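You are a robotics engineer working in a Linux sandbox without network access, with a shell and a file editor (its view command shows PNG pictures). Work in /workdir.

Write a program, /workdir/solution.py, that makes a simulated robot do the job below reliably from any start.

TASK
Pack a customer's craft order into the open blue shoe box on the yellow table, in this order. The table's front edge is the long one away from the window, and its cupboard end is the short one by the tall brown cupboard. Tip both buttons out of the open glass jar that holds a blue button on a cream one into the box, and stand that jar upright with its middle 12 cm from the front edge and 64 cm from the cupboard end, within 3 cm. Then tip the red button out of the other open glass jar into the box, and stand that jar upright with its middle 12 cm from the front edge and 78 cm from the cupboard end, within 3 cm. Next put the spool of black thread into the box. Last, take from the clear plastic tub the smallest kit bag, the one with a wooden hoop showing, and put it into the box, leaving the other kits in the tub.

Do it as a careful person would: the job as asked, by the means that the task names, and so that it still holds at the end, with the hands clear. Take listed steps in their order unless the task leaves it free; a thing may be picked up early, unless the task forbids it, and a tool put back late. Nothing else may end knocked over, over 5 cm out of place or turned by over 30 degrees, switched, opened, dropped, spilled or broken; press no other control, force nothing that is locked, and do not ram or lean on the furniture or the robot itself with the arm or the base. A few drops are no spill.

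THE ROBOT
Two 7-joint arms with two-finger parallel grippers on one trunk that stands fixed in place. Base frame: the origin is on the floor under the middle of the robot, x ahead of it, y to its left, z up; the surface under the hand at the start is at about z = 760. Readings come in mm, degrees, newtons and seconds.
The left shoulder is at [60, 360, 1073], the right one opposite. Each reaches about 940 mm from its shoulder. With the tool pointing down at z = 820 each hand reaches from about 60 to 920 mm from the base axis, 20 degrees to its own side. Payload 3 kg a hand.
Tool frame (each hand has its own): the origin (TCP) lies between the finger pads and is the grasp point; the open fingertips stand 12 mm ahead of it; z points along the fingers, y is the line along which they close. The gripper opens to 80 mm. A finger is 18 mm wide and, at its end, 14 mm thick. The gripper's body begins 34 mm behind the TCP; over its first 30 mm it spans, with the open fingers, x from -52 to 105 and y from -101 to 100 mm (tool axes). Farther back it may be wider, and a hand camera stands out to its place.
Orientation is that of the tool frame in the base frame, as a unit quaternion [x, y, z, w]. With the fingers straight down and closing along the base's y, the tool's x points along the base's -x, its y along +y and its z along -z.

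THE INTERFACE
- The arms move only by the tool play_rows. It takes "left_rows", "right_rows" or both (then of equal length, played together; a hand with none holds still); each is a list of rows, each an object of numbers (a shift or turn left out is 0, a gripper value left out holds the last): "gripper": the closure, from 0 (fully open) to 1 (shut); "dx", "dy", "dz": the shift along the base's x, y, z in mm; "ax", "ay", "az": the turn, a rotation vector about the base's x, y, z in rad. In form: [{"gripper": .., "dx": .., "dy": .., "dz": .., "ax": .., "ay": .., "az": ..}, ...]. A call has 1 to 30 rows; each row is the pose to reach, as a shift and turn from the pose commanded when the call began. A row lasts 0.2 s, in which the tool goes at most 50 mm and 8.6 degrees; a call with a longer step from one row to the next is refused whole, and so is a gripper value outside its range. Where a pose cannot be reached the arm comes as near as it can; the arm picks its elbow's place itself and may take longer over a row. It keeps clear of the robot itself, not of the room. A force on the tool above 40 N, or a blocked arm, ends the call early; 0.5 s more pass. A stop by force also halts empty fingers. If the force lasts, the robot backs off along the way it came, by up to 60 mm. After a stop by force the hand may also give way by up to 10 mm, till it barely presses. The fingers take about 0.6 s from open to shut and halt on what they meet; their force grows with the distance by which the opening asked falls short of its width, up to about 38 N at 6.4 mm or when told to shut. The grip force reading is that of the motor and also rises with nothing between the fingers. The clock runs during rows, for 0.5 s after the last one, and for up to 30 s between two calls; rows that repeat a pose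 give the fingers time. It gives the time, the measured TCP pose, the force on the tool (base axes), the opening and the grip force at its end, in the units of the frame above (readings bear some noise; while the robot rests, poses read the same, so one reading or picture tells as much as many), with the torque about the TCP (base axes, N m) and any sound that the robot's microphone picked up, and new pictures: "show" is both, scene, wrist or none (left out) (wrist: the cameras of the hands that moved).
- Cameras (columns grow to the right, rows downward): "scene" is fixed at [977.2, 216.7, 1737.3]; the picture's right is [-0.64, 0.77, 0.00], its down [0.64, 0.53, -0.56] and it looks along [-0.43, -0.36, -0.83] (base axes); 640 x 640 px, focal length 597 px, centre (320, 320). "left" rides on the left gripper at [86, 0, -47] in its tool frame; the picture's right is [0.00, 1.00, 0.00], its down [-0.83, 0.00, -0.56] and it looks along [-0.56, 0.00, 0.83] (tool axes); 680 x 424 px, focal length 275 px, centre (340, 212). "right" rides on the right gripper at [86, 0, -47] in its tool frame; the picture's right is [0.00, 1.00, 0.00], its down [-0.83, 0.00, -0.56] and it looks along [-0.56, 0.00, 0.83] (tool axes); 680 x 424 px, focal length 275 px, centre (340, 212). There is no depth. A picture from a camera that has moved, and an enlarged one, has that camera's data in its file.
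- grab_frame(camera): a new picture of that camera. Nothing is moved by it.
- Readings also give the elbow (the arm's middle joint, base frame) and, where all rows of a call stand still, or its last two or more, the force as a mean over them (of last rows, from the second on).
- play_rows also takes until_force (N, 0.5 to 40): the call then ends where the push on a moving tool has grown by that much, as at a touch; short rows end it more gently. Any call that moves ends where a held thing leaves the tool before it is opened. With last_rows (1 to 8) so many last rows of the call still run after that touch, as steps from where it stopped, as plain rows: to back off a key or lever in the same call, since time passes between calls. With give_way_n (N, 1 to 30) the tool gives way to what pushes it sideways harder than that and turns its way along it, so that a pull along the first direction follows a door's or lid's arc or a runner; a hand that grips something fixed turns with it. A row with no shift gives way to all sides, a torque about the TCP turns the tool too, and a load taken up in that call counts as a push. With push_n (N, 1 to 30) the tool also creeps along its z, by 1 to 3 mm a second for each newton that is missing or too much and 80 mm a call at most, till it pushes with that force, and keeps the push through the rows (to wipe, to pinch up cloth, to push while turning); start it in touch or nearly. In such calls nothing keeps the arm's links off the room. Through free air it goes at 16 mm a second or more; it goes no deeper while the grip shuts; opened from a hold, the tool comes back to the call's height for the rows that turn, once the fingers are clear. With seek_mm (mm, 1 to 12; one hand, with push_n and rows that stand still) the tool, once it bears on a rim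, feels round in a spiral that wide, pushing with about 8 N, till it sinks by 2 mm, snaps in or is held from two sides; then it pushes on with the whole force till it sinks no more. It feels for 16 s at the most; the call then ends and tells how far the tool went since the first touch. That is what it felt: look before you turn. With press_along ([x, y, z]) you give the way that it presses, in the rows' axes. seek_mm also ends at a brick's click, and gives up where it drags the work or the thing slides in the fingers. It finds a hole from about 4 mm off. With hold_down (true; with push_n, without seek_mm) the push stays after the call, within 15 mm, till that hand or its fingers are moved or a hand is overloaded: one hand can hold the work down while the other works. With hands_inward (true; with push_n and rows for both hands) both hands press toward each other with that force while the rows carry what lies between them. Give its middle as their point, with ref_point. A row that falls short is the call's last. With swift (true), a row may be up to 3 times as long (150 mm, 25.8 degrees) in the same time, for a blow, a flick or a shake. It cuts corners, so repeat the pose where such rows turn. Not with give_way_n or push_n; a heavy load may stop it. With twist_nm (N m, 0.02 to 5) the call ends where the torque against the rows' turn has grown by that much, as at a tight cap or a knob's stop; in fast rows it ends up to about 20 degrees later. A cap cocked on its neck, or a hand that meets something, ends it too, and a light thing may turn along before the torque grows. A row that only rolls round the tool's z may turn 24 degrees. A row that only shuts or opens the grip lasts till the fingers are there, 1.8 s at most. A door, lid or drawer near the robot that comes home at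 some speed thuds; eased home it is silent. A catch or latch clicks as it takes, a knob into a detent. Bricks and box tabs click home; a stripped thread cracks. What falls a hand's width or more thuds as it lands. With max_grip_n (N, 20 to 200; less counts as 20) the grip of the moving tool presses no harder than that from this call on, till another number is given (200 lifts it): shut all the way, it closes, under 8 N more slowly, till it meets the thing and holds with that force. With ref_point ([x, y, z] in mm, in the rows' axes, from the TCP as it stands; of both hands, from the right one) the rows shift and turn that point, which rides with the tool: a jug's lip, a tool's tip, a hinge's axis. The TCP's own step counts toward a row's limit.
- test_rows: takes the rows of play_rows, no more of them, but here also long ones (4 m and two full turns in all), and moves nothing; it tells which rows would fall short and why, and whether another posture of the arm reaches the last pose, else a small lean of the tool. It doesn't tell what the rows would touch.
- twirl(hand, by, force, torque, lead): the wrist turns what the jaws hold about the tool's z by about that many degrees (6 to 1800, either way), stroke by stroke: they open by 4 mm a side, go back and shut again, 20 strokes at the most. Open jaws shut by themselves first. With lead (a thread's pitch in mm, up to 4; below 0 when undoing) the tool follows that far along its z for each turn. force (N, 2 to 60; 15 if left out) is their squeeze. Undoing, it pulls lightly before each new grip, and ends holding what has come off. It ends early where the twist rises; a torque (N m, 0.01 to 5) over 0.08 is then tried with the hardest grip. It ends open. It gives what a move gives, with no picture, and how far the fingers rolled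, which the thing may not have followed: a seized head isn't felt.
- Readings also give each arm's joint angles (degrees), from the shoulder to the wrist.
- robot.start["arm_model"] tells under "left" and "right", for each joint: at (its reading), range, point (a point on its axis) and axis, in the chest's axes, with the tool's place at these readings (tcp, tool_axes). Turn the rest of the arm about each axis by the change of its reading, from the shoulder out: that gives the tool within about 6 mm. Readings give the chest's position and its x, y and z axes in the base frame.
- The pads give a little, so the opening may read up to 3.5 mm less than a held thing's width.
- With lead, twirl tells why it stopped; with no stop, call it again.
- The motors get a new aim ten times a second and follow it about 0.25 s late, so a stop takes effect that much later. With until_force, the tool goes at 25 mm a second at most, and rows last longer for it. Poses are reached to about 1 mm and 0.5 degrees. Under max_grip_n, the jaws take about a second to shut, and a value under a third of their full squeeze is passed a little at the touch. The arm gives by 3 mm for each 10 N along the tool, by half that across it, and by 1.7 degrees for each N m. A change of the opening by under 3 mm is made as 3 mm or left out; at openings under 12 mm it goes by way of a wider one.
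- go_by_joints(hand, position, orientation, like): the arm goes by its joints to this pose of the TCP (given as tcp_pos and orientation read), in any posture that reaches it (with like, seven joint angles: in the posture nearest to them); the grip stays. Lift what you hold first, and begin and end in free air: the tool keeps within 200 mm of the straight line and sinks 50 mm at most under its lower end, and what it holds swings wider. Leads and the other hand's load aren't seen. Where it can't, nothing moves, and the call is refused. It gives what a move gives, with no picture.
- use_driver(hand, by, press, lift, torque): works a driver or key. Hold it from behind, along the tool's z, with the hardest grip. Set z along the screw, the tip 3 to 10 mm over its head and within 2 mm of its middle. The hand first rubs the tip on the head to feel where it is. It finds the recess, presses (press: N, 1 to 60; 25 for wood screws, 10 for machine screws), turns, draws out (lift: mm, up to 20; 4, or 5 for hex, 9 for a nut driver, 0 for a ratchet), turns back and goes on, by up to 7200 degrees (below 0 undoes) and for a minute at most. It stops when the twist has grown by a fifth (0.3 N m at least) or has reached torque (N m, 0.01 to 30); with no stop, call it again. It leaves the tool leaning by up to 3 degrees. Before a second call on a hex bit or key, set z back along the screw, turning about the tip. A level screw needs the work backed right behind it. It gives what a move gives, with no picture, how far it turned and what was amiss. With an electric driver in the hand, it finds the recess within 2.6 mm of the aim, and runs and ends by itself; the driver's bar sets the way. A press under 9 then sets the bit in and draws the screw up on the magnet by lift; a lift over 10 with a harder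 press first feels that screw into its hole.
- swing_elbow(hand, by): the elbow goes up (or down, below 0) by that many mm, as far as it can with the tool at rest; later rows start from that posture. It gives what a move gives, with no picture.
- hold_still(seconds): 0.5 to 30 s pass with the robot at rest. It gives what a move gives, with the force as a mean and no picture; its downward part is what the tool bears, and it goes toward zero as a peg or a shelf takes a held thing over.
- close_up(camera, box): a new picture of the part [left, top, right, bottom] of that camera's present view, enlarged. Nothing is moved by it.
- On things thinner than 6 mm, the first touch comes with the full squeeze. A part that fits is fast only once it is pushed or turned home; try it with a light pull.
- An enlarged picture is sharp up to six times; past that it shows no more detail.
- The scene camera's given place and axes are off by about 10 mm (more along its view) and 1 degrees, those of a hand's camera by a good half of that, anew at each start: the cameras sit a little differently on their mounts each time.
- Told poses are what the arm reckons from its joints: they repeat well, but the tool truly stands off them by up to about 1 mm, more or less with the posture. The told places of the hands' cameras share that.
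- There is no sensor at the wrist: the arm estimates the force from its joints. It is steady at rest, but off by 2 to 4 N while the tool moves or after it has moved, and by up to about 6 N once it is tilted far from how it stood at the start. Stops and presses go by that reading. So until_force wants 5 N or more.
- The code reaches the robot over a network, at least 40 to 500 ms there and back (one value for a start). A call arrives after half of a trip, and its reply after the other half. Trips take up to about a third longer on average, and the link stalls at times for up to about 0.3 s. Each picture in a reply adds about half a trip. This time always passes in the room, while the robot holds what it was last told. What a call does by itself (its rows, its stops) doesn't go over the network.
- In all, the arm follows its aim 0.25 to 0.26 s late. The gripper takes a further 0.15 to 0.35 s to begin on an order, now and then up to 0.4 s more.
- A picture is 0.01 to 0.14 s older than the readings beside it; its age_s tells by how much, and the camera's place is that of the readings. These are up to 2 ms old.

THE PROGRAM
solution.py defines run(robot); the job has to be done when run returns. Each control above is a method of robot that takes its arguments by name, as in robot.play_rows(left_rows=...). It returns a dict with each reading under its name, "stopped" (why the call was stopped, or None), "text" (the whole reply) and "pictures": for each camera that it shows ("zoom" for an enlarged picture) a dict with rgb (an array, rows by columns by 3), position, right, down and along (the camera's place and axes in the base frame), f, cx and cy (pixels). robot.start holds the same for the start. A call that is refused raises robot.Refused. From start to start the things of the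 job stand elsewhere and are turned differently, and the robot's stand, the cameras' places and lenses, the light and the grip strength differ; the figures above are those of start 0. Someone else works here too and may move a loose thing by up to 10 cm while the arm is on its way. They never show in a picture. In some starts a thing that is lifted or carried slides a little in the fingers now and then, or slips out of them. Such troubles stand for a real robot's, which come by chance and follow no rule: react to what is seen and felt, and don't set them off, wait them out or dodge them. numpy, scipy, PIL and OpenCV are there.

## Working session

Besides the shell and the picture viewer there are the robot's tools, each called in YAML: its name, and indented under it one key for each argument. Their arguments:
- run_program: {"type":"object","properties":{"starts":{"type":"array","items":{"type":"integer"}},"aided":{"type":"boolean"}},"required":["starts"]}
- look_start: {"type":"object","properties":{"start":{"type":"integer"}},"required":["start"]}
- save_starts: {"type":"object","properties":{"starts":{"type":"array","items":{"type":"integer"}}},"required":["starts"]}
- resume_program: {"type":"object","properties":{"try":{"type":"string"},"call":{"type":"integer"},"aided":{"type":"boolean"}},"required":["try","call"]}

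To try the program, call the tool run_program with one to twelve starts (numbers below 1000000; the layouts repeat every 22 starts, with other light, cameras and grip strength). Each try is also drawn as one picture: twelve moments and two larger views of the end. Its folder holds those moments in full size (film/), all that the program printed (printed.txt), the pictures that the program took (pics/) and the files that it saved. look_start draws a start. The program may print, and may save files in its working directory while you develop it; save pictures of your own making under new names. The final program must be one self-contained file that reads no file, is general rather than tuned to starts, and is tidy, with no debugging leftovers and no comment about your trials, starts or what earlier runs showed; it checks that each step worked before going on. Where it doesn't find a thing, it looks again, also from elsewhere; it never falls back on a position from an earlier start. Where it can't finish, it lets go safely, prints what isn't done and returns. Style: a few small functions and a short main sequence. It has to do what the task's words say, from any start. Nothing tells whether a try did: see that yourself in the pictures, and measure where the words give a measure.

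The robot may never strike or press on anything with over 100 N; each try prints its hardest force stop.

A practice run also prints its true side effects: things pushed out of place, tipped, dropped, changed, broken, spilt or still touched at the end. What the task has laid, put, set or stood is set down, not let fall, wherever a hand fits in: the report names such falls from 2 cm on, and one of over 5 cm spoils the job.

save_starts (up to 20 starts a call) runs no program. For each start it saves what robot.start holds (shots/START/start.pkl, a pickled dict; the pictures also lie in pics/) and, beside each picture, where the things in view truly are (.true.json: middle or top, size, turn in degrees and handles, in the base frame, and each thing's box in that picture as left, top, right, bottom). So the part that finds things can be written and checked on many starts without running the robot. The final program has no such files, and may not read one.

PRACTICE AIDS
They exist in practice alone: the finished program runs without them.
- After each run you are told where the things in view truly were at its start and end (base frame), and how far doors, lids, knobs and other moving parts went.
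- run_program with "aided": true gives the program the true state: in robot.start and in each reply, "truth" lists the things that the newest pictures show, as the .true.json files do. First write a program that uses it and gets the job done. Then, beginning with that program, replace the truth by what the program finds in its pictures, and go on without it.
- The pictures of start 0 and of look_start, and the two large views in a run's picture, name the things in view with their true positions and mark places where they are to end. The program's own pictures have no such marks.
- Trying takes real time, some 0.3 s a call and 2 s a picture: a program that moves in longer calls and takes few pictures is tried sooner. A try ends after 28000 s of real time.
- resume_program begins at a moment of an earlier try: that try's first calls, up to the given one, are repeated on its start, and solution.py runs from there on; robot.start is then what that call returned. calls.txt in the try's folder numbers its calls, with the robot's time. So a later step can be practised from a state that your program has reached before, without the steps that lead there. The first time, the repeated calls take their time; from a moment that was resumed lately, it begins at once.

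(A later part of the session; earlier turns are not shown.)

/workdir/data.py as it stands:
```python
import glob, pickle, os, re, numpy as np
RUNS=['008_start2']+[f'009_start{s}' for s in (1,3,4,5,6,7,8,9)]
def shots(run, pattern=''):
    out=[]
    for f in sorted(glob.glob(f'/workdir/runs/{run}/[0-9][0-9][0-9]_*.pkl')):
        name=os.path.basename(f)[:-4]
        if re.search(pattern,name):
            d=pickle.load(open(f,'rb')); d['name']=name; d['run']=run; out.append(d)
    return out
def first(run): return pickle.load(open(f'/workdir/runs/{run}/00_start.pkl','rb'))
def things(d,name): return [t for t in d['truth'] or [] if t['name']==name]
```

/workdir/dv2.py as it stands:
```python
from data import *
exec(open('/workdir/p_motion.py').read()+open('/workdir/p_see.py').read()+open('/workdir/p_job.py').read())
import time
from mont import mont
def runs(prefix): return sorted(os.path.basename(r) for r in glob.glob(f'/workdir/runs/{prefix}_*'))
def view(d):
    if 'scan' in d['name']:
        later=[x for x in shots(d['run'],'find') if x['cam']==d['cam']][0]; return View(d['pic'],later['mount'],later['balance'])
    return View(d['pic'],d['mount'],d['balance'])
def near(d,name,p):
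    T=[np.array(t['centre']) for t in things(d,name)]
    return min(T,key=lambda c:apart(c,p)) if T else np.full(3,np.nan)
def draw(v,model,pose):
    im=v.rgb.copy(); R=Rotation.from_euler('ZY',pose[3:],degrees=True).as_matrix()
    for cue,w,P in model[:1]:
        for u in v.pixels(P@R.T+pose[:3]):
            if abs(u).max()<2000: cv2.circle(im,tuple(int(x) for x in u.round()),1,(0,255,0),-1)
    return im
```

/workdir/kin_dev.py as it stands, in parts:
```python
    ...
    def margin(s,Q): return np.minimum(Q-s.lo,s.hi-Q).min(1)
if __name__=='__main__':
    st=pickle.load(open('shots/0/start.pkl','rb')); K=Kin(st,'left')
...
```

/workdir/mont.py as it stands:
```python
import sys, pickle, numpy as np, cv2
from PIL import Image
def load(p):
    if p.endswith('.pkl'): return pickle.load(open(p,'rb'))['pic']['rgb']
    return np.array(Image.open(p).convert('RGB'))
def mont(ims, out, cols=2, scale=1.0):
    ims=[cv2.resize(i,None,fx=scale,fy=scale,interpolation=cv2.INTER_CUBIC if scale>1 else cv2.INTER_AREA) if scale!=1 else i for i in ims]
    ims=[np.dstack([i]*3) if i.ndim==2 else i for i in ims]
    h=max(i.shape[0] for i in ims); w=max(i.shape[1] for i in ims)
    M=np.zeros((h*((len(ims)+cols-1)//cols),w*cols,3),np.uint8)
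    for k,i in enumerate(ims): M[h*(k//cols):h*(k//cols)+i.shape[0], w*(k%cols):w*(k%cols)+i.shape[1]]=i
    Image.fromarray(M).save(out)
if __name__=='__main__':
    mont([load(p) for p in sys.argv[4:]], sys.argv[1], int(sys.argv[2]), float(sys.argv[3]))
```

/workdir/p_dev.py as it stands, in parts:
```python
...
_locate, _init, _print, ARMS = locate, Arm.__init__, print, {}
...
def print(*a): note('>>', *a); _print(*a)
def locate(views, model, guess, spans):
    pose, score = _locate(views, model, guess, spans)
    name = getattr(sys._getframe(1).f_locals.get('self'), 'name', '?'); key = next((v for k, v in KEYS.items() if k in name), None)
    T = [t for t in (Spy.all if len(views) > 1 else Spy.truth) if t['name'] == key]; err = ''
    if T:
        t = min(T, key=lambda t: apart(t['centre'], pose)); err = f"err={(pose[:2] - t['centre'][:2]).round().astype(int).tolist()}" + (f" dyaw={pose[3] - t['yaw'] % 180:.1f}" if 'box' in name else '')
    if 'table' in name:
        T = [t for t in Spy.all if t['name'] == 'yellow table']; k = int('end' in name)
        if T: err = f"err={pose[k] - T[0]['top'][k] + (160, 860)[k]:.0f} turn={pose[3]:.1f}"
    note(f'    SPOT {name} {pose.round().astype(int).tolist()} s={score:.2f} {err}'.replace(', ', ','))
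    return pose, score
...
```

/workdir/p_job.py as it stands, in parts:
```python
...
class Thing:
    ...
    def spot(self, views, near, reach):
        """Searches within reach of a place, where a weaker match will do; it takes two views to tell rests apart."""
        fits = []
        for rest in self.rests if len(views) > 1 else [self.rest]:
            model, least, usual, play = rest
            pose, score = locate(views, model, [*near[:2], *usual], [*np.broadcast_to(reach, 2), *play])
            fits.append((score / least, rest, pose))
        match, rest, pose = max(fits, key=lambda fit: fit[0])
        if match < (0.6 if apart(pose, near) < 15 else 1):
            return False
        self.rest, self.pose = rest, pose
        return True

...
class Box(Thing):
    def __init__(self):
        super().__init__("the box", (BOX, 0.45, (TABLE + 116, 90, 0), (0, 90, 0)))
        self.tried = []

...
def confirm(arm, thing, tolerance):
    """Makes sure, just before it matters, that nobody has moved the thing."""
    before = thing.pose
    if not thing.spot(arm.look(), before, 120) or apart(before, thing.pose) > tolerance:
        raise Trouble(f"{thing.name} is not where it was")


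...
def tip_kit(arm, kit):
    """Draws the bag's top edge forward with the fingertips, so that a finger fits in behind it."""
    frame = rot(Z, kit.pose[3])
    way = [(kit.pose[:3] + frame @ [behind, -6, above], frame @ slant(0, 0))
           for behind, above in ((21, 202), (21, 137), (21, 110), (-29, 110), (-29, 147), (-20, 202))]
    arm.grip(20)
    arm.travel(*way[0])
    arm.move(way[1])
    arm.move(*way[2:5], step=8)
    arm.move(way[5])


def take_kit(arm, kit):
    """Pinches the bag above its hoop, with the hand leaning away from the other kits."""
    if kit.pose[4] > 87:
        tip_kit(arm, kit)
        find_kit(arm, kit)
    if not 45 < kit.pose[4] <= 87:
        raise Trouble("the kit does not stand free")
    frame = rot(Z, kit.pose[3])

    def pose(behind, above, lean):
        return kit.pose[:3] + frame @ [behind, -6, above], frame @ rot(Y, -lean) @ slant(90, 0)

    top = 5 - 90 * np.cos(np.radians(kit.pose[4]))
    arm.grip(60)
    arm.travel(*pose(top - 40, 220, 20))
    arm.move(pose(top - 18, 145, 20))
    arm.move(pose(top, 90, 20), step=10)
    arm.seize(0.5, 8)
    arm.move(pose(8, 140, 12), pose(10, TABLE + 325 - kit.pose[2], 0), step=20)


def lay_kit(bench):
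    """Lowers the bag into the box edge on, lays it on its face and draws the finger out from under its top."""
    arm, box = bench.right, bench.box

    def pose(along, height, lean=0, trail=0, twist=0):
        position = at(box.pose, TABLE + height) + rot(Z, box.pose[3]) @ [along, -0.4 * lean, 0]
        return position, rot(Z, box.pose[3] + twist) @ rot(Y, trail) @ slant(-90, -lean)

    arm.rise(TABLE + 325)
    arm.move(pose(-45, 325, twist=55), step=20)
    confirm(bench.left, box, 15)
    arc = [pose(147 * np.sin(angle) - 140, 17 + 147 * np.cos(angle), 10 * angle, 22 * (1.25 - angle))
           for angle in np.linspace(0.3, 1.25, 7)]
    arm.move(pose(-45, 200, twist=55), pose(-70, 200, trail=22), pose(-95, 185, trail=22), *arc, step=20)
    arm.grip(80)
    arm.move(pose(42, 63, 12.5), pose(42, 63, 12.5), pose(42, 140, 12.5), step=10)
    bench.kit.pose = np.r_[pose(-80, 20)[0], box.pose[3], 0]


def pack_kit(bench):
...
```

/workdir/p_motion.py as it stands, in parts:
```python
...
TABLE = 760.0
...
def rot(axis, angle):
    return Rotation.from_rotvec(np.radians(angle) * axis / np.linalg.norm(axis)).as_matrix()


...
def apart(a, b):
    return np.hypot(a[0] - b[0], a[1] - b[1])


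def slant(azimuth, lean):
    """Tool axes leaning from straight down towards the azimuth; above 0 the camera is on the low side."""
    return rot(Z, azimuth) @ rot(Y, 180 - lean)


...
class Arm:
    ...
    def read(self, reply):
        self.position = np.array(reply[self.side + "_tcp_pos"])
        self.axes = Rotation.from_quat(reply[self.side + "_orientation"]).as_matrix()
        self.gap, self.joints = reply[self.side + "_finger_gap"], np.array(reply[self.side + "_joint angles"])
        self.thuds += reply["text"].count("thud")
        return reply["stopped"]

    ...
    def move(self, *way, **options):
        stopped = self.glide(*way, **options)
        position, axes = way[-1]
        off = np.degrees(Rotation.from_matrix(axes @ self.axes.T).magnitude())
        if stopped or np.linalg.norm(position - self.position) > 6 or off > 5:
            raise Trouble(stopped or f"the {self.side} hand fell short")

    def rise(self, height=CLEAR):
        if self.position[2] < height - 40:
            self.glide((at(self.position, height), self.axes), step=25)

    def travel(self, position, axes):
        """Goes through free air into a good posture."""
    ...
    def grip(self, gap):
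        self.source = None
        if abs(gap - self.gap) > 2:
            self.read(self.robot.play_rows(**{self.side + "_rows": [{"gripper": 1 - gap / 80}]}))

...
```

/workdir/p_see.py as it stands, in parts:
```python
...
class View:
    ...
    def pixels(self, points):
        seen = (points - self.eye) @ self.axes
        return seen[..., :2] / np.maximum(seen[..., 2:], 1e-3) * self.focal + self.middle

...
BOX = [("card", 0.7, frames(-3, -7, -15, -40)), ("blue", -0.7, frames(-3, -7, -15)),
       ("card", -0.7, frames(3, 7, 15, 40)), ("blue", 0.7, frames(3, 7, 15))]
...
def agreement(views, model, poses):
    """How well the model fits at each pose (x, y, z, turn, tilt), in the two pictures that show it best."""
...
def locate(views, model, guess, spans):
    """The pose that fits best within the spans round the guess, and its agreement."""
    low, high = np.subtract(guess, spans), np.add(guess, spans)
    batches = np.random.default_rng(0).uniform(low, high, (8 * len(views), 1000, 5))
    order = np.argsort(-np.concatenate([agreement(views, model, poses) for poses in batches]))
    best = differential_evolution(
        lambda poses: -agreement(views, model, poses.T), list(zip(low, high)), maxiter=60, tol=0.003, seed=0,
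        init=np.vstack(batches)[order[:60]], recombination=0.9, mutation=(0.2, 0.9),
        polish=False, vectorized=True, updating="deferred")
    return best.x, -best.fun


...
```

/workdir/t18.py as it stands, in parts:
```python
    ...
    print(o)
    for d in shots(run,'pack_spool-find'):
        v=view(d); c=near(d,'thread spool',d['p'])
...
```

```bash
cd /workdir && tail -12 runs/029_start3/log.txt | cut -c1-150; for s in 17 2 11 14 16; do echo == $s $(sed -n '/run-take_kit/,$p' runs/029_start$s/log.txt | grep -o 'kit\[[^]]*\]\|box\[[^]]*\]\|move2 play r t=[0-9.]* p=[^ ]*' | sed 's/move2 play r t=[0-9.]* //' | tr '\n' ' '); done; cat > t7.py <<'EOF'
from dv2 import *
import sys
ims=[]
for r in sys.argv[1:]:
    S=shots(r,'move2|run-run')
    c=(slice(0,424),slice(60,620))
    ims+=[d['pic']['rgb'][c] for d in S[:5]]
d=shots('029_start3','confirm')[0]; ims+=[d['pic']['rgb'][c]]; d=shots('029_start3','stand_by')[0]; ims+=[d['pic']['rgb'][c]]
mont(ims,'v/a.png',5,0.5)
EOF
python t7.py 029_start11 029_start17 029_start2 029_start16
```

```text
    SPOT the kit with the hoop [777,-398,815,86,-25] s=0.28 err=[18,16]
    SPOT the kit with the hoop [831,-382,785,0,0] s=0.09 err=[72,32]
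#32 run-take_kit play r t=73.3 p=[629,-445,984] Fz=-1.2 gap=60.5/0.1 q=[-7,4,-2,132,23,26,-48] 
#33 run-take_kit go_b r t=75.3 p=[684,-407,1055] Fz=-0.1 gap=60.5/0.0 q=[-6,5,1,120,3,34,-99] 
#34 run-take_kit play r t=76.4 p=[706,-407,980] Fz=-0.3 gap=60.5/0.0 q=[-3,15,-1,119,4,25,-99] 
#35 run-take_kit play r t=78.3 p=[725,-406,925] Fz=-0.9 gap=60.5/0.1 q=[-3,23,0,116,5,20,-100] 
#36 take_kit-seize play r t=79.9 p=[725,-406,925] Fz=-0.3 gap=1.8/31.6 q=[-3,23,0,116,5,20,-100] 
#37 run-take_kit play r t=82.3 p=[745,-406,1085] Fz=-1.0 gap=1.8/30.7 q=[-3,24,-1,82,1,72,-95] 
#38 lay_kit-move2 play r t=85.5 p=[548,-256,1085] Fz=-1.1 gap=1.8/30.6 q=[7,-8,4,126,0,62,-43] 
#39 lay_kit-confirm look left kit[544,-250,1019]
    SPOT the box [611,-160,876,174,0] s=0.50 err=[63,51] dyaw=84.3
>> the box is not where it was
== 17 p=[530,-125,1085] kit[541,-105,1023] p=[530,-125,960] kit[539,-101,899] p=[530,-150,960] kit[549,-154,898] p=[532,-176,918] kit[541,-189,859] p=[535,-80,823] kit[542,-121,795] p=[535,-38,899] kit[539,-109,774]
== 2 p=[590,-119,1085] kit[582,-112,1019] p=[590,-117,960] kit[585,-119,892] p=[589,-144,960] kit[591,-151,896] p=[588,-169,918] kit[586,-184,855] p=[597,-74,822] kit[597,-116,794] p=[600,-32,900] kit[596,-102,774]
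== 11 p=[492,-128,1084] kit[476,-142,1023] p=[490,-128,960] kit[462,-144,906] p=[481,-152,960] box[508,-88,818] kit[451,-165,903] p=[471,-176,917] box[489,-101,818] kit[430,-182,869] p=[513,-90,824] kit[467,-118,801] p=[529,-50,900] box[496,-89,818] kit[486,-100,775]
== 14 p=[527,-126,1085] kit[529,-122,1021] p=[526,-126,960] kit[532,-118,896] p=[526,-152,960] kit[532,-168,898] p=[526,-178,917] kit[534,-195,860] p=[532,-83,823] kit[538,-129,792] p=[532,-40,900] kit[537,-120,774]
== 16 p=[530,-176,1085] kit[523,-176,1017] p=[528,-176,960] kit[524,-176,895] p=[528,-201,961] kit[522,-219,895] p=[529,-227,918] kit[517,-243,854] p=[534,-132,823] kit[520,-181,796] p=[534,-90,900] kit[522,-170,774]
```

View /workdir/v/a.png

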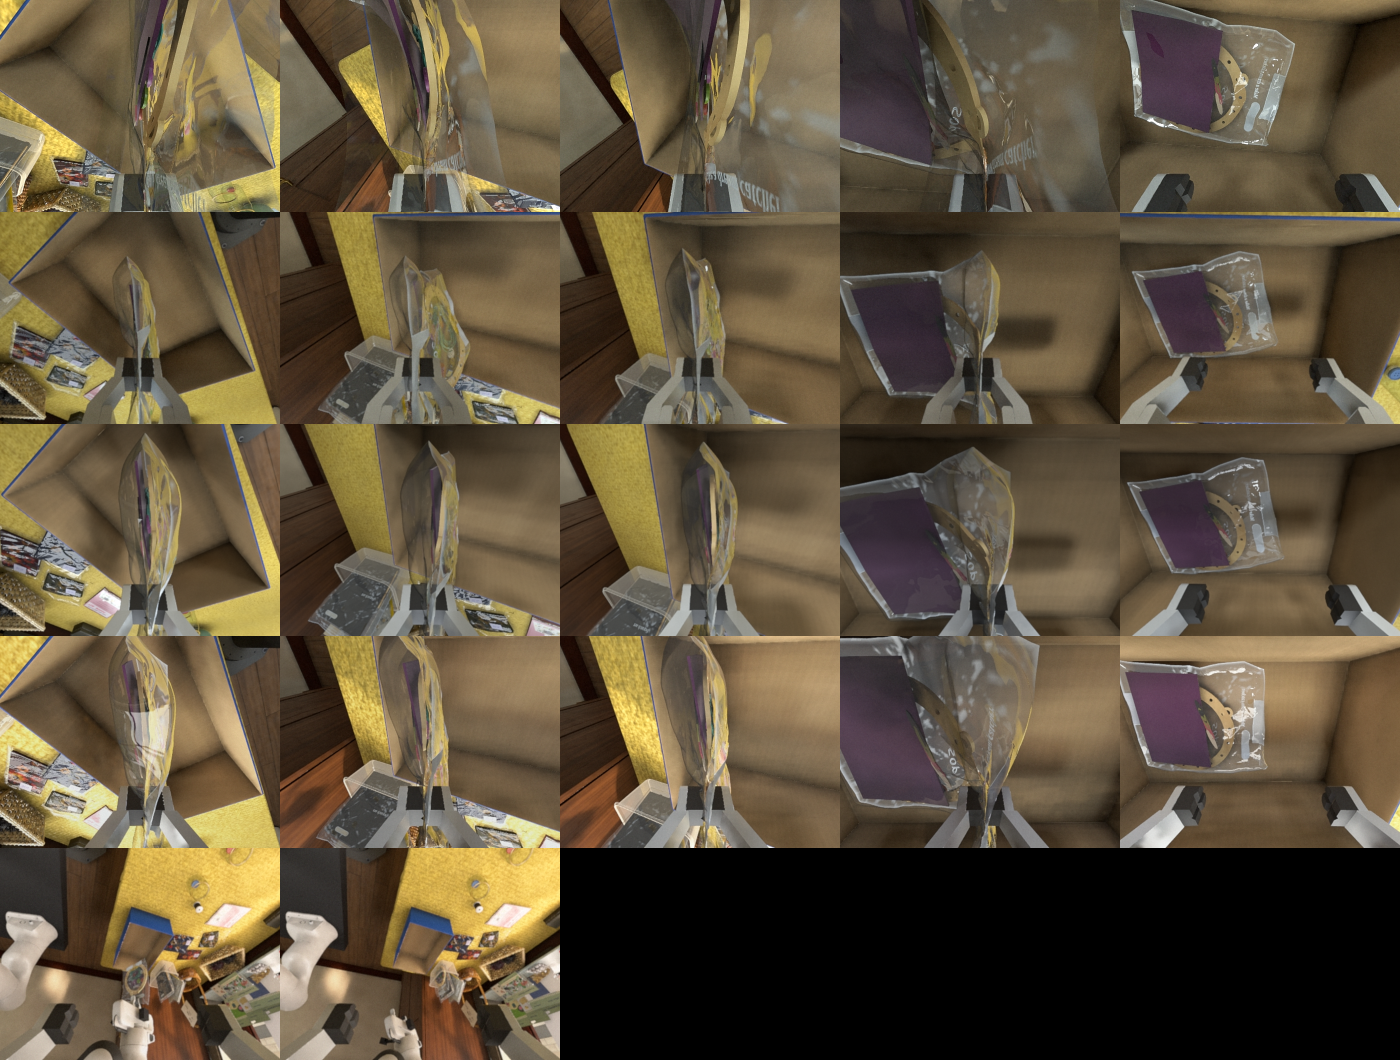

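```bash
cd /workdir && cat > t8.py <<'EOF'
from dv2 import *
ims=[]
for r in runs('029')+runs('028'):
    d=shots(r,'confirm')[0]; v=view(d); t=things(d,'dream catcher kit')[0]; u=v.pixels(np.array(t['centre'])).round().astype(int)
    ims.append(cv2.copyMakeBorder(v.rgb,100,100,100,100,cv2.BORDER_CONSTANT)[u[1]+35:u[1]+165,u[0]+35:u[0]+165][::-1,::-1])
    b=things(d,'shoe box')[0]; p=np.r_[b['centre'][:2],876,b['yaw']%180,0]
    q,s=locate([v],BOX,p,(8,8,0,4,0)); q2,s2=locate([v],BOX,[*p[:3],90,0],(120,120,0,90,0))
    print(r,round(s,2),round(s2,2),(q2-p).round()[[0,1,3]])
mont(ims,'v/a.png',7,1.5)
EOF
python t8.py
```

```text
029_start11 0.81 0.81 [-2.  1. -0.]
029_start14 0.7 0.7 [-3. -2. -1.]
029_start16 0.68 0.68 [ 4. -2.  2.]
029_start17 0.76 0.76 [0. 0. 0.]
029_start2 0.74 0.74 [2. 1. 1.]
029_start3 0.65 0.5 [63. 51. 84.]
028_start1 0.82 0.82 [1. 1. 0.]
028_start13 0.87 0.87 [1. 0. 1.]
028_start15 0.83 0.83 [1. 0. 0.]
028_start17 0.81 0.81 [ 0. -1.  0.]
028_start18 0.79 0.79 [ 2. -1.  0.]
028_start3 0.64 0.64 [ 3. -1.  2.]
028_start5 0.77 0.77 [ 1. -2.  0.]
028_start7 0.69 0.69 [ 2. -2. -0.]
```

View /workdir/v/a.png

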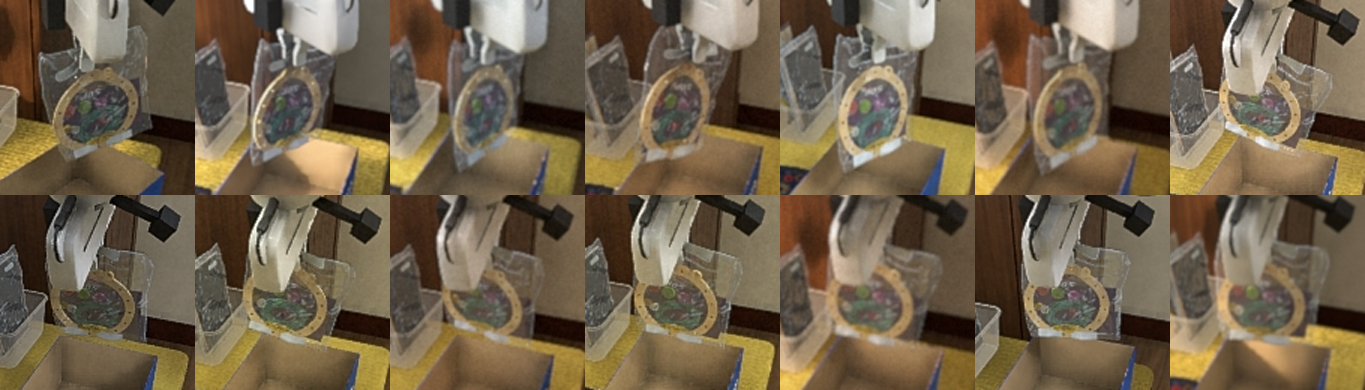

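```bash
cd /workdir && nproc && cat > t9.py <<'EOF'
from dv2 import *
import sys
from multiprocessing import Pool
def locate2(views, model, guess, spans, n, top, it, rec, strat):
    low, high = np.subtract(guess, spans), np.add(guess, spans)
    batches = np.random.default_rng(0).uniform(low, high, (n * len(views), 1000, 5))
    order = np.argsort(-np.concatenate([agreement(views, model, poses) for poses in batches]))
    best = differential_evolution(lambda poses: -agreement(views, model, poses.T), list(zip(low, high)), maxiter=it, tol=0.003, seed=0, strategy=strat,
        init=np.vstack(batches)[order[:top]], recombination=rec, mutation=(0.2, 0.9), polish=False, vectorized=True, updating="deferred")
    return best.x, -best.fun
CFG=[(8,60,60,.9,'best1bin'),(30,60,60,.9,'best1bin'),(8,60,100,.9,'rand1bin'),(30,60,100,.9,'rand1bin')]
def one(a):
    r,name=a; d=shots(r,name)[0]; v=view(d); b=things(d,'shoe box')
    if not b: return None
    b=b[0]; p=np.r_[b['centre'][:2],876,b['yaw']%180,0]; q,s=locate([v],BOX,p,(8,8,0,4,0)); rng=np.random.default_rng(len(r)+int(name[:3])); out=[]
    for k in range(3):
        off=rng.uniform(-70,70,2); row=[]
        for c in CFG:
            t=time.time(); q2,s2=locate2([v],BOX,[*(p[:2]+off),876,90,0],(130,130,0,90,0),*c); row.append((apart(q2,q)>8,s2,time.time()-t))
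        out.append(row)
    return r,name,s,np.array(out)
if __name__=='__main__':
    jobs=[(r,d['name']) for r in runs('015')+runs('029')+runs('028')[:4] for d in shots(r,'stand_by-find|pour-confirm|pack_spool-confirm|lay_kit-confirm|pack_spool-find')]
    print(len(jobs))
    R=[x for x in Pool(4).map(one,jobs) if x]
    A=np.concatenate([x[3] for x in R]); print('miss',A[:,:,0].sum(0),'of',len(A),'time',A[:,:,2].mean(0).round(2))
    print('false scores',sorted(A[:,:,1][A[:,:,0]>0].round(2))[-8:])
    for k in ('stand_by','pour','pack_spool-confirm','pack_spool-find','lay_kit'): print(k,np.sort([round(x[2],2) for x in R if k in x[1]])[:8])
EOF
OMP_NUM_THREADS=1 timeout 570 python t9.py
```

```text
2
103
miss [0. 0. 0. 0.] of 309 time [0.31 1.06 0.36 1.1 ]
false scores []
stand_by [0.62 0.62 0.65 0.66 0.66 0.67 0.71 0.72]
pour [0.53 0.54 0.55 0.56 0.69 0.7  0.71 0.75]
pack_spool-confirm [0.59 0.61 0.68 0.72 0.73 0.76 0.77 0.78]
pack_spool-find [0.75 0.75 0.75 0.75 0.76 0.76 0.77 0.77]
lay_kit [0.65 0.68 0.7  0.71 0.72 0.74 0.76 0.78]
```

```bash
cd /workdir && python - <<'EOF'
s=open('p_see.py').read()
s=s.replace('''def locate(views, model, guess, spans):
    """The pose that fits best within the spans round the guess, and its agreement."""
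    low, high = np.subtract(guess, spans), np.add(guess, spans)
    batches = np.random.default_rng(0).uniform(low, high, (8 * len(views), 1000, 5))
''','''def locate(views, model, guess, spans, last=None):
    """The pose that fits best within the spans round the guess, and its agreement."""
    low, high = np.subtract(guess, spans), np.add(guess, spans)
    batches = np.random.default_rng(0).uniform(low, high, (8 + 7 * len(views), 1000, 5))
    if last is not None:
        batches[0, 0] = np.clip(last, low, high)
''')
open('p_see.py','w').write(s)
s=open('p_dev.py').read()
s=s.replace('''def locate(views, model, guess, spans):
    pose, score = _locate(views, model, guess, spans)''','''def locate(views, model, *a):
    pose, score = _locate(views, model, *a)''')
open('p_dev.py','w').write(s)
s=open('p_job.py').read()
s=s.replace("[*np.broadcast_to(reach, 2), *play])","[*np.broadcast_to(reach, 2), *play], self.pose)")
s=s.replace("(BOX, 0.45,","(BOX, 0.52,")
a=s.index('    arm.rise(TABLE + 325)'); b=s.index('    bench.kit.pose = np.r_[pose(-80')
s=s[:a]+'''    arm.rise(TABLE + 325)
    arm.move(pose(-30, 325, twist=55), step=20)
    confirm(bench.left, box, 15)
    arc = [pose(147 * np.sin(angle) - 140, 17 + 147 * np.cos(angle), 10.4 * angle, 21 * (1.35 - angle))
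           for angle in np.linspace(0.3, 1.35, 7)]
    arm.move(pose(-30, 205, twist=55), pose(-70, 200, trail=22), pose(-95, 185, trail=22), *arc, step=20)
    arm.grip(50)
    arm.move(pose(10, 63, 14), step=10)
    arm.grip(80)
    arm.move(pose(42, 63, 14), pose(42, 63, 14), pose(42, 140, 14), step=10)
'''+s[b:]
a=s.index('    frame = rot(Z, kit.pose[3])\n    way = ['); b=s.index('def take_kit')
s=s[:a]+'''    frame = rot(Z, kit.pose[3])
    way = [(kit.pose[:3] + frame @ [behind, -6, above], frame @ slant(0, 0))
           for behind, above in ((-45, 170), (21, 150), (21, 110), (-29, 110), (-29, 170))]
    arm.grip(20)
    arm.travel(*way[0])
    confirm(arm, kit, 12)
    arm.move(*way[1:], step=8)


'''+s[b:]
open('p_job.py','w').write(s)
EOF
cat p_motion.py p_see.py p_job.py p_dev.py > solution.py
```

```text
(no output)
```

run_program:
  starts: [4,3,7,11,10,17,19,0]
  aided: true

```text
start 4: the program ran to its end; ended at 244 s after 124 calls; force stops 0; side effects: none; picture: runs/030_start4/film.png
truly, at the start (base frame, mm): tall jam jar middle [650.0, 220.0, 804.0], turned -90.0 degrees; shoe box middle [525.0, -42.0, 818.0], turned 92.0 degrees; coat button middle [650.0, 220.0, 771.0], turned -90.0 degrees; yellow table top [550.0, 420.0, 760.0], turned -90.0 degrees; tall jam jar middle [690.0, 350.0, 804.0], turned -90.0 degrees; coat button middle [690.0, 350.0, 766.0], turned -90.0 degrees; thread spool middle [696.0, 72.0, 781.0], turned -128.0 degrees; stock shoe box top [525.0, -42.0, 764.0], turned 92.0 degrees; dream catcher kit middle [759.0, -314.0, 860.0], turned -90.0 degrees
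truly, at the end (base frame, mm): tall jam jar middle [505.0, 198.0, 804.0], turned -90.0 degrees; shoe box middle [525.0, -42.0, 818.0], turned 92.0 degrees; coat button middle [529.0, -34.0, 766.0], turned 0.0 degrees; coat button middle [564.0, -91.0, 766.0], turned -6.0 degrees; yellow table top [550.0, 420.0, 760.0], turned -90.0 degrees; tall jam jar middle [506.0, 338.0, 804.0], turned -90.0 degrees; coat button middle [591.0, -50.0, 766.0], turned 157.0 degrees; thread spool middle [552.0, 27.0, 785.0], turned 28.0 degrees; stock shoe box top [525.0, -42.0, 764.0], turned 92.0 degrees; dream catcher kit middle [523.0, -78.0, 776.0]; scratch art kit middle [783.0, -318.0, 867.0], turned -91.0 degrees; colouring kit middle [813.0, -283.0, 891.0], turned -91.0 degrees
truly, parts that move: left stock cupboard door turns from 0 (shut) to 92 (open) degrees: 0 at the start, 0 to 0 on the way, 0 at the end; kitchen scale tare button slides from 0 (shut) to 2 (open) mm: -0 at the start, -0 to -0 on the way, -0 at the end
Done: finding the things
Done: emptying and standing the first jar
Done: emptying and standing the second jar
Done: packing the spool
Done: packing the kit

start 3: the program ran to its end; ended at 242 s after 125 calls; force stops 0; side effects: none; picture: runs/030_start3/film.png
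truly, at the start (base frame, mm): tall jam jar middle [650.0, 120.0, 804.0], turned -90.0 degrees; shoe box middle [548.0, -211.0, 818.0], turned 90.0 degrees; coat button middle [650.0, 120.0, 771.0], turned -90.0 degrees; yellow table top [550.0, 320.0, 760.0], turned -90.0 degrees; tall jam jar middle [690.0, 250.0, 804.0], turned -90.0 degrees; coat button middle [690.0, 250.0, 766.0], turned -90.0 degrees; thread spool middle [712.0, 50.0, 781.0], turned 129.0 degrees; stock shoe box top [548.0, -211.0, 764.0], turned 90.0 degrees; dream catcher kit middle [759.0, -414.0, 860.0], turned -90.0 degrees
truly, at the end (base frame, mm): tall jam jar middle [505.0, 96.0, 804.0], turned -90.0 degrees; shoe box middle [548.0, -211.0, 818.0], turned 90.0 degrees; coat button middle [464.0, -76.0, 778.0], turned -76.0 degrees; coat button middle [624.0, -235.0, 766.0], turned -141.0 degrees; yellow table top [550.0, 320.0, 760.0], turned -90.0 degrees; tall jam jar middle [507.0, 236.0, 804.0], turned -90.0 degrees; coat button middle [626.0, -170.0, 766.0], turned 176.0 degrees; thread spool middle [579.0, -141.0, 785.0], turned 123.0 degrees; stock shoe box top [548.0, -211.0, 764.0], turned 90.0 degrees; dream catcher kit middle [543.0, -252.0, 774.0]; colouring kit middle [813.0, -383.0, 891.0], turned -91.0 degrees; scratch art kit middle [784.0, -418.0, 867.0], turned -91.0 degrees
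truly, parts that move: kitchen scale tare button slides from 0 (shut) to 2 (open) mm: -0 at the start, -0 to -0 on the way, -0 at the end
Done: finding the things
Done: emptying and standing the first jar
Done: emptying and standing the second jar
Done: packing the spool
Done: packing the kit

start 7: the program ran to its end; ended at 250 s after 124 calls; force stops 0; side effects: none; picture: runs/030_start7/film.png
truly, at the start (base frame, mm): tall jam jar middle [600.0, 220.0, 804.0], turned -90.0 degrees; shoe box middle [490.0, -38.0, 818.0], turned 92.0 degrees; coat button middle [600.0, 220.0, 771.0], turned -90.0 degrees; yellow table top [500.0, 420.0, 760.0], turned -90.0 degrees; tall jam jar middle [640.0, 350.0, 804.0], turned -90.0 degrees; coat button middle [640.0, 350.0, 766.0], turned -90.0 degrees; thread spool middle [687.0, 171.0, 781.0], turned 102.0 degrees; stock shoe box top [490.0, -38.0, 764.0], turned 92.0 degrees; dream catcher kit middle [709.0, -314.0, 860.0], turned -90.0 degrees
truly, at the end (base frame, mm): tall jam jar middle [456.0, 197.0, 804.0], turned -90.0 degrees; shoe box middle [490.0, -38.0, 818.0], turned 92.0 degrees; coat button middle [533.0, -89.0, 766.0], turned -27.0 degrees; coat button middle [559.0, 76.0, 766.0], turned -71.0 degrees; tall jam jar middle [457.0, 338.0, 804.0], turned -90.0 degrees; coat button middle [568.0, -174.0, 766.0], turned -105.0 degrees; thread spool middle [517.0, 29.0, 785.0], turned 119.0 degrees; stock shoe box top [490.0, -38.0, 764.0], turned 92.0 degrees; dream catcher kit middle [500.0, -75.0, 775.0]; scratch art kit middle [733.0, -318.0, 867.0], turned -91.0 degrees; colouring kit middle [763.0, -283.0, 891.0], turned -91.0 degrees; lolly stick kit middle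 [780.0, -320.0, 871.0], turned -89.0 degrees
truly, parts that move: left stock cupboard door turns from 0 (shut) to 92 (open) degrees: 0 at the start, 0 to 0 on the way, 0 at the end; button tin lid turns from 0 (shut) to 110 (open) degrees: -0 at the start, -0 to -0 on the way, -0 at the end
Done: finding the things
Done: emptying and standing the first jar
Done: emptying and standing the second jar
Done: packing the spool
Done: packing the kit

start 11: the program ran to its end; ended at 262 s after 125 calls; force stops 0; side effects: none; picture: runs/030_start11/film.png
truly, at the start (base frame, mm): tall jam jar middle [650.0, 220.0, 804.0], turned -90.0 degrees; shoe box middle [510.0, -88.0, 818.0], turned -113.0 degrees; coat button middle [650.0, 220.0, 771.0], turned -90.0 degrees; yellow table top [550.0, 420.0, 760.0], turned -90.0 degrees; tall jam jar middle [690.0, 350.0, 804.0], turned -90.0 degrees; coat button middle [690.0, 350.0, 766.0], turned -90.0 degrees; thread spool middle [758.0, 154.0, 781.0], turned -95.0 degrees; stock shoe box top [510.0, -88.0, 764.0], turned -113.0 degrees; dream catcher kit middle [759.0, -314.0, 860.0], turned -90.0 degrees
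truly, at the end (base frame, mm): tall jam jar middle [505.0, 199.0, 804.0], turned -90.0 degrees; shoe box middle [508.0, -88.0, 818.0], turned -113.0 degrees; coat button middle [627.0, 10.0, 778.0], turned -129.0 degrees; coat button middle [569.0, -145.0, 766.0], turned 19.0 degrees; yellow table top [550.0, 420.0, 760.0], turned -90.0 degrees; tall jam jar middle [507.0, 340.0, 804.0], turned -90.0 degrees; coat button middle [568.0, 32.0, 778.0], turned 76.0 degrees; thread spool middle [566.0, -27.0, 785.0], turned -104.0 degrees; stock shoe box top [508.0, -88.0, 764.0], turned -113.0 degrees; dream catcher kit middle [483.0, -119.0, 774.0]; scratch art kit middle [784.0, -318.0, 867.0], turned -91.0 degrees; colouring kit middle [813.0, -283.0, 891.0], turned -91.0 degrees
truly, parts that move: left stock cupboard door turns from 0 (shut) to 92 (open) degrees: 0 at the start, 0 to 0 on the way, 0 at the end; kitchen scale tare button slides from 0 (shut) to 2 (open) mm: -0 at the start, -0 to -0 on the way, -0 at the end; button tin lid turns from 0 (shut) to 110 (open) degrees: -0 at the start, -0 to -0 on the way, -0 at the end
Done: finding the things
Done: emptying and standing the first jar
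Done: emptying and standing the second jar
Done: packing the spool
Done: packing the kit

start 10: the program ran to its end; ended at 279 s after 125 calls; force stops 0; side effects: none; picture: runs/030_start10/film.png
truly, at the start (base frame, mm): tall jam jar middle [650.0, 120.0, 804.0], turned -90.0 degrees; shoe box middle [535.0, -229.0, 818.0], turned -84.0 degrees; coat button middle [650.0, 120.0, 771.0], turned -90.0 degrees; yellow table top [550.0, 320.0, 760.0], turned -90.0 degrees; tall jam jar middle [690.0, 250.0, 804.0], turned -90.0 degrees; coat button middle [690.0, 250.0, 766.0], turned -90.0 degrees; thread spool middle [761.0, 43.0, 781.0], turned -96.0 degrees; stock shoe box top [535.0, -229.0, 764.0], turned -84.0 degrees; dream catcher kit middle [759.0, -414.0, 860.0], turned -90.0 degrees
truly, at the end (base frame, mm): tall jam jar middle [506.0, 97.0, 804.0], turned -90.0 degrees; shoe box middle [535.0, -229.0, 818.0], turned -84.0 degrees; coat button middle [608.0, -250.0, 766.0], turned 99.0 degrees; coat button middle [577.0, -288.0, 766.0], turned -100.0 degrees; yellow table top [550.0, 320.0, 760.0], turned -90.0 degrees; tall jam jar middle [507.0, 238.0, 804.0], turned -90.0 degrees; coat button middle [511.0, -239.0, 766.0], turned -146.0 degrees; thread spool middle [558.0, -169.0, 785.0], turned -64.0 degrees; stock shoe box top [535.0, -229.0, 764.0], turned -84.0 degrees; dream catcher kit middle [550.0, -272.0, 778.0]; colouring kit middle [813.0, -383.0, 891.0], turned -91.0 degrees; scratch art kit middle [783.0, -418.0, 867.0], turned -91.0 degrees
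truly, parts that move: kitchen scale tare button slides from 0 (shut) to 2 (open) mm: -0 at the start, -0 to -0 on the way, -0 at the end; button tin lid turns from 0 (shut) to 110 (open) degrees: -0 at the start, -0 to -0 on the way, -0 at the end
Done: finding the things
Done: emptying and standing the first jar
Done: emptying and standing the second jar
Done: packing the spool
Done: packing the kit

start 17: the program ran to its end; ended at 287 s after 139 calls; force stops 0; side effects: none; picture: runs/030_start17/film.png
truly, at the start (base frame, mm): tall jam jar middle [650.0, 220.0, 804.0], turned -90.0 degrees; shoe box middle [530.0, -80.0, 818.0], turned -90.0 degrees; coat button middle [650.0, 220.0, 771.0], turned -90.0 degrees; yellow table top [550.0, 420.0, 760.0], turned -90.0 degrees; tall jam jar middle [690.0, 350.0, 804.0], turned -90.0 degrees; coat button middle [690.0, 350.0, 766.0], turned -90.0 degrees; thread spool middle [699.0, 51.0, 781.0], turned -148.0 degrees; stock shoe box top [530.0, -80.0, 764.0], turned -90.0 degrees; dream catcher kit middle [759.0, -314.0, 860.0], turned -90.0 degrees
truly, at the end (base frame, mm): tall jam jar middle [506.0, 197.0, 804.0], turned -90.0 degrees; shoe box middle [530.0, -80.0, 818.0], turned -90.0 degrees; coat button middle [606.0, -110.0, 766.0], turned -36.0 degrees; coat button middle [617.0, -6.0, 778.0], turned -102.0 degrees; yellow table top [550.0, 420.0, 760.0], turned -90.0 degrees; tall jam jar middle [506.0, 338.0, 804.0], turned -90.0 degrees; coat button middle [589.0, -146.0, 766.0], turned -97.0 degrees; thread spool middle [558.0, -20.0, 785.0], turned 27.0 degrees; stock shoe box top [530.0, -80.0, 764.0], turned -90.0 degrees; dream catcher kit middle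 [543.0, -127.0, 775.0]; scratch art kit middle [784.0, -318.0, 867.0], turned -91.0 degrees; colouring kit middle [813.0, -283.0, 890.0], turned -91.0 degrees
truly, parts that move: left stock cupboard door turns from 0 (shut) to 92 (open) degrees: 0 at the start, 0 to 0 on the way, 0 at the end; button tin lid turns from 0 (shut) to 110 (open) degrees: -0 at the start, -0 to -0 on the way, -0 at the end
Done: finding the things
Done: emptying and standing the first jar
Done: emptying and standing the second jar
Done: packing the spool
Mishap: the kit does not stand free
Done: packing the kit

start 19: the program ran to its end; ended at 236 s after 124 calls; force stops 0; side effects: none; picture: runs/030_start19/film.png
truly, at the start (base frame, mm): tall jam jar middle [650.0, 170.0, 804.0], turned -90.0 degrees; shoe box middle [530.0, -130.0, 818.0], turned -90.0 degrees; coat button middle [650.0, 170.0, 771.0], turned -90.0 degrees; yellow table top [550.0, 370.0, 760.0], turned -90.0 degrees; tall jam jar middle [690.0, 300.0, 804.0], turned -90.0 degrees; coat button middle [690.0, 300.0, 766.0], turned -90.0 degrees; thread spool middle [787.0, -8.0, 781.0], turned -101.0 degrees; stock shoe box top [530.0, -130.0, 764.0], turned -90.0 degrees; dream catcher kit middle [759.0, -364.0, 860.0], turned -90.0 degrees; colouring kit middle [813.0, -334.0, 891.0], turned -91.0 degrees; scratch art kit middle [783.0, -368.0, 867.0], turned -91.0 degrees
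truly, at the end (base frame, mm): tall jam jar middle [505.0, 148.0, 804.0], turned -90.0 degrees; shoe box middle [530.0, -130.0, 818.0], turned -90.0 degrees; coat button middle [500.0, -119.0, 766.0], turned 157.0 degrees; coat button middle [608.0, -169.0, 766.0], turned -56.0 degrees; yellow table top [550.0, 370.0, 760.0], turned -90.0 degrees; tall jam jar middle [505.0, 288.0, 804.0], turned -90.0 degrees; coat button middle [609.0, -186.0, 778.0], turned -2.0 degrees; thread spool middle [561.0, -65.0, 785.0], turned -134.0 degrees; stock shoe box top [530.0, -130.0, 764.0], turned -90.0 degrees; dream catcher kit middle [522.0, -163.0, 776.0]; scratch art kit middle [783.0, -368.0, 867.0], turned -91.0 degrees; colouring kit middle [813.0, -333.0, 891.0], turned -91.0 degrees
truly, parts that move: kitchen scale tare button slides from 0 (shut) to 2 (open) mm: -0 at the start, -0 to -0 on the way, -0 at the end
Done: finding the things
Done: emptying and standing the first jar
Done: emptying and standing the second jar
Done: packing the spool
Done: packing the kit

start 0: the program ran to its end; ended at 234 s after 125 calls; force stops 0; side effects: none; picture: runs/030_start0/film.png
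truly, at the start (base frame, mm): tall jam jar middle [650.0, 120.0, 804.0], turned -90.0 degrees; shoe box middle [542.0, -140.0, 818.0], turned 83.0 degrees; coat button middle [650.0, 120.0, 771.0], turned -90.0 degrees; yellow table top [550.0, 320.0, 760.0], turned -90.0 degrees; tall jam jar middle [690.0, 250.0, 804.0], turned -90.0 degrees; coat button middle [690.0, 250.0, 766.0], turned -90.0 degrees; thread spool middle [771.0, 38.0, 781.0], turned -11.0 degrees; stock shoe box top [542.0, -140.0, 764.0], turned 83.0 degrees; dream catcher kit middle [759.0, -414.0, 860.0], turned -90.0 degrees
truly, at the end (base frame, mm): tall jam jar middle [504.0, 96.0, 804.0], turned -91.0 degrees; shoe box middle [542.0, -140.0, 818.0], turned 83.0 degrees; coat button middle [595.0, -176.0, 766.0], turned 41.0 degrees; coat button middle [618.0, -161.0, 766.0], turned 45.0 degrees; yellow table top [550.0, 320.0, 760.0], turned -90.0 degrees; tall jam jar middle [504.0, 236.0, 804.0], turned -90.0 degrees; coat button middle [561.0, -179.0, 766.0], turned -92.0 degrees; thread spool middle [580.0, -85.0, 785.0], turned 12.0 degrees; stock shoe box top [542.0, -140.0, 764.0], turned 83.0 degrees; dream catcher kit middle [542.0, -149.0, 786.0]; colouring kit middle [813.0, -383.0, 891.0], turned -91.0 degrees; scratch art kit middle [783.0, -418.0, 867.0], turned -91.0 degrees
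truly, parts that move: button tin lid turns from 0 (shut) to 110 (open) degrees: -0 at the start, -0 to -0 on the way, -0 at the end
Done: finding the things
Done: emptying and standing the first jar
Done: emptying and standing the second jar
Done: packing the spool
Done: packing the kit
```

```bash
cd /workdir && cp p_job.py p_job_030.py && cp p_see.py p_see_030.py; for s in 4 3 7 11 10 17 19 0; do echo == $s; sed -n '/Done: packing the spool/,$p' runs/030_start$s/log.txt | grep -A1 'tip_kit-confirm' | grep SPOT | cut -c28-;  done; sed -n '/Done: packing the spool/,$p' runs/030_start17/log.txt | grep 'SPOT\|kit\[\|>>' | grep -v ',785,0,0\]' | cut -c1-120;  for s in 0 10; do echo == $s $(sed -n '/-take_kit/,$p' runs/030_start$s/log.txt | grep -o 'kit\[[^]]*\]\|lay_kit play r t=[0-9.]* p=[^ ]*' | sed 's/lay_kit play r t=[0-9.]* //' | tr '\n' ' '); done
```

```text
== 4
oop [752,-301,838,-3,95] s=0.63 err=[-7,13]
== 3
oop [753,-401,837,-2,96] s=0.64 err=[-6,13]
== 7
oop [704,-301,835,-2,96] s=0.69 err=[-5,13]
== 11
oop [755,-300,835,-3,96] s=0.67 err=[-4,14]
== 10
oop [753,-402,836,-3,96] s=0.67 err=[-6,12]
== 17
oop [754,-301,836,-2,97] s=0.63 err=[-5,13]
oop [754,-301,836,-4,98] s=0.63 err=[-7,8]
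== 19
oop [751,-351,837,-2,96] s=0.66 err=[-8,13]
== 0
oop [756,-403,832,-2,97] s=0.62 err=[-3,11]
>> Done: packing the spool
    SPOT the box [530,-80,876,90,0] s=0.82 err=[0,0] dyaw=0.2
    SPOT the kit with the hoop [752,-302,838,-1,94] s=0.73 err=[-7,12]
    SPOT the kit with the hoop [774,-308,804,40,24] s=0.30 err=[15,6]
    SPOT the kit with the hoop [754,-301,836,-2,97] s=0.63 err=[-5,13]
#102 find_kit-find look right kit[761,-309,859]
    SPOT the kit with the hoop [751,-300,837,-2,97] s=0.72 err=[-10,9]
    SPOT the kit with the hoop [773,-303,820,86,17] s=0.31 err=[12,6]
>> Mishap: the kit does not stand free
    SPOT the box [531,-80,876,91,0] s=0.81 err=[1,0] dyaw=0.7
    SPOT the kit with the hoop [751,-301,838,-3,96] s=0.72 err=[-10,8]
    SPOT the kit with the hoop [771,-303,820,72,11] s=0.32 err=[10,6]
    SPOT the kit with the hoop [754,-301,836,-4,98] s=0.63 err=[-7,8]
#117 find_kit-find look right kit[736,-308,859]
    SPOT the kit with the hoop [736,-301,834,0,81] s=0.61 err=[0,7]
    SPOT the kit with the hoop [774,-297,817,84,-23] s=0.27 err=[13,12]
#127 lay_kit-confirm look left kit[535,-105,1021]
    SPOT the box [531,-79,876,91,0] s=0.69 err=[1,1] dyaw=0.7
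#135 pack_kit-find look right button[606,-110,766] button[589,-146,766]t180 kit[543,-127,775]
    SPOT the kit with the hoop [474,-170,834,2,104] s=0.20 err=[-69,-43]
    SPOT the kit with the hoop [578,-40,770,169,-34] s=0.30 err=[43,65]
>> Done: packing the kit
== 0 p=[536,-171,1085] kit[526,-165,1022] p=[545,-143,822] p=[545,-139,809] p=[545,-139,809] p=[546,-132,823] p=[546,-132,823] p=[550,-101,900] kit[542,-149,786]
== 10 p=[541,-260,1085] kit[537,-254,1018] p=[543,-229,821] p=[543,-226,809] p=[543,-226,809] p=[542,-219,823] p=[542,-219,823] p=[539,-187,900] kit[550,-272,778]
```

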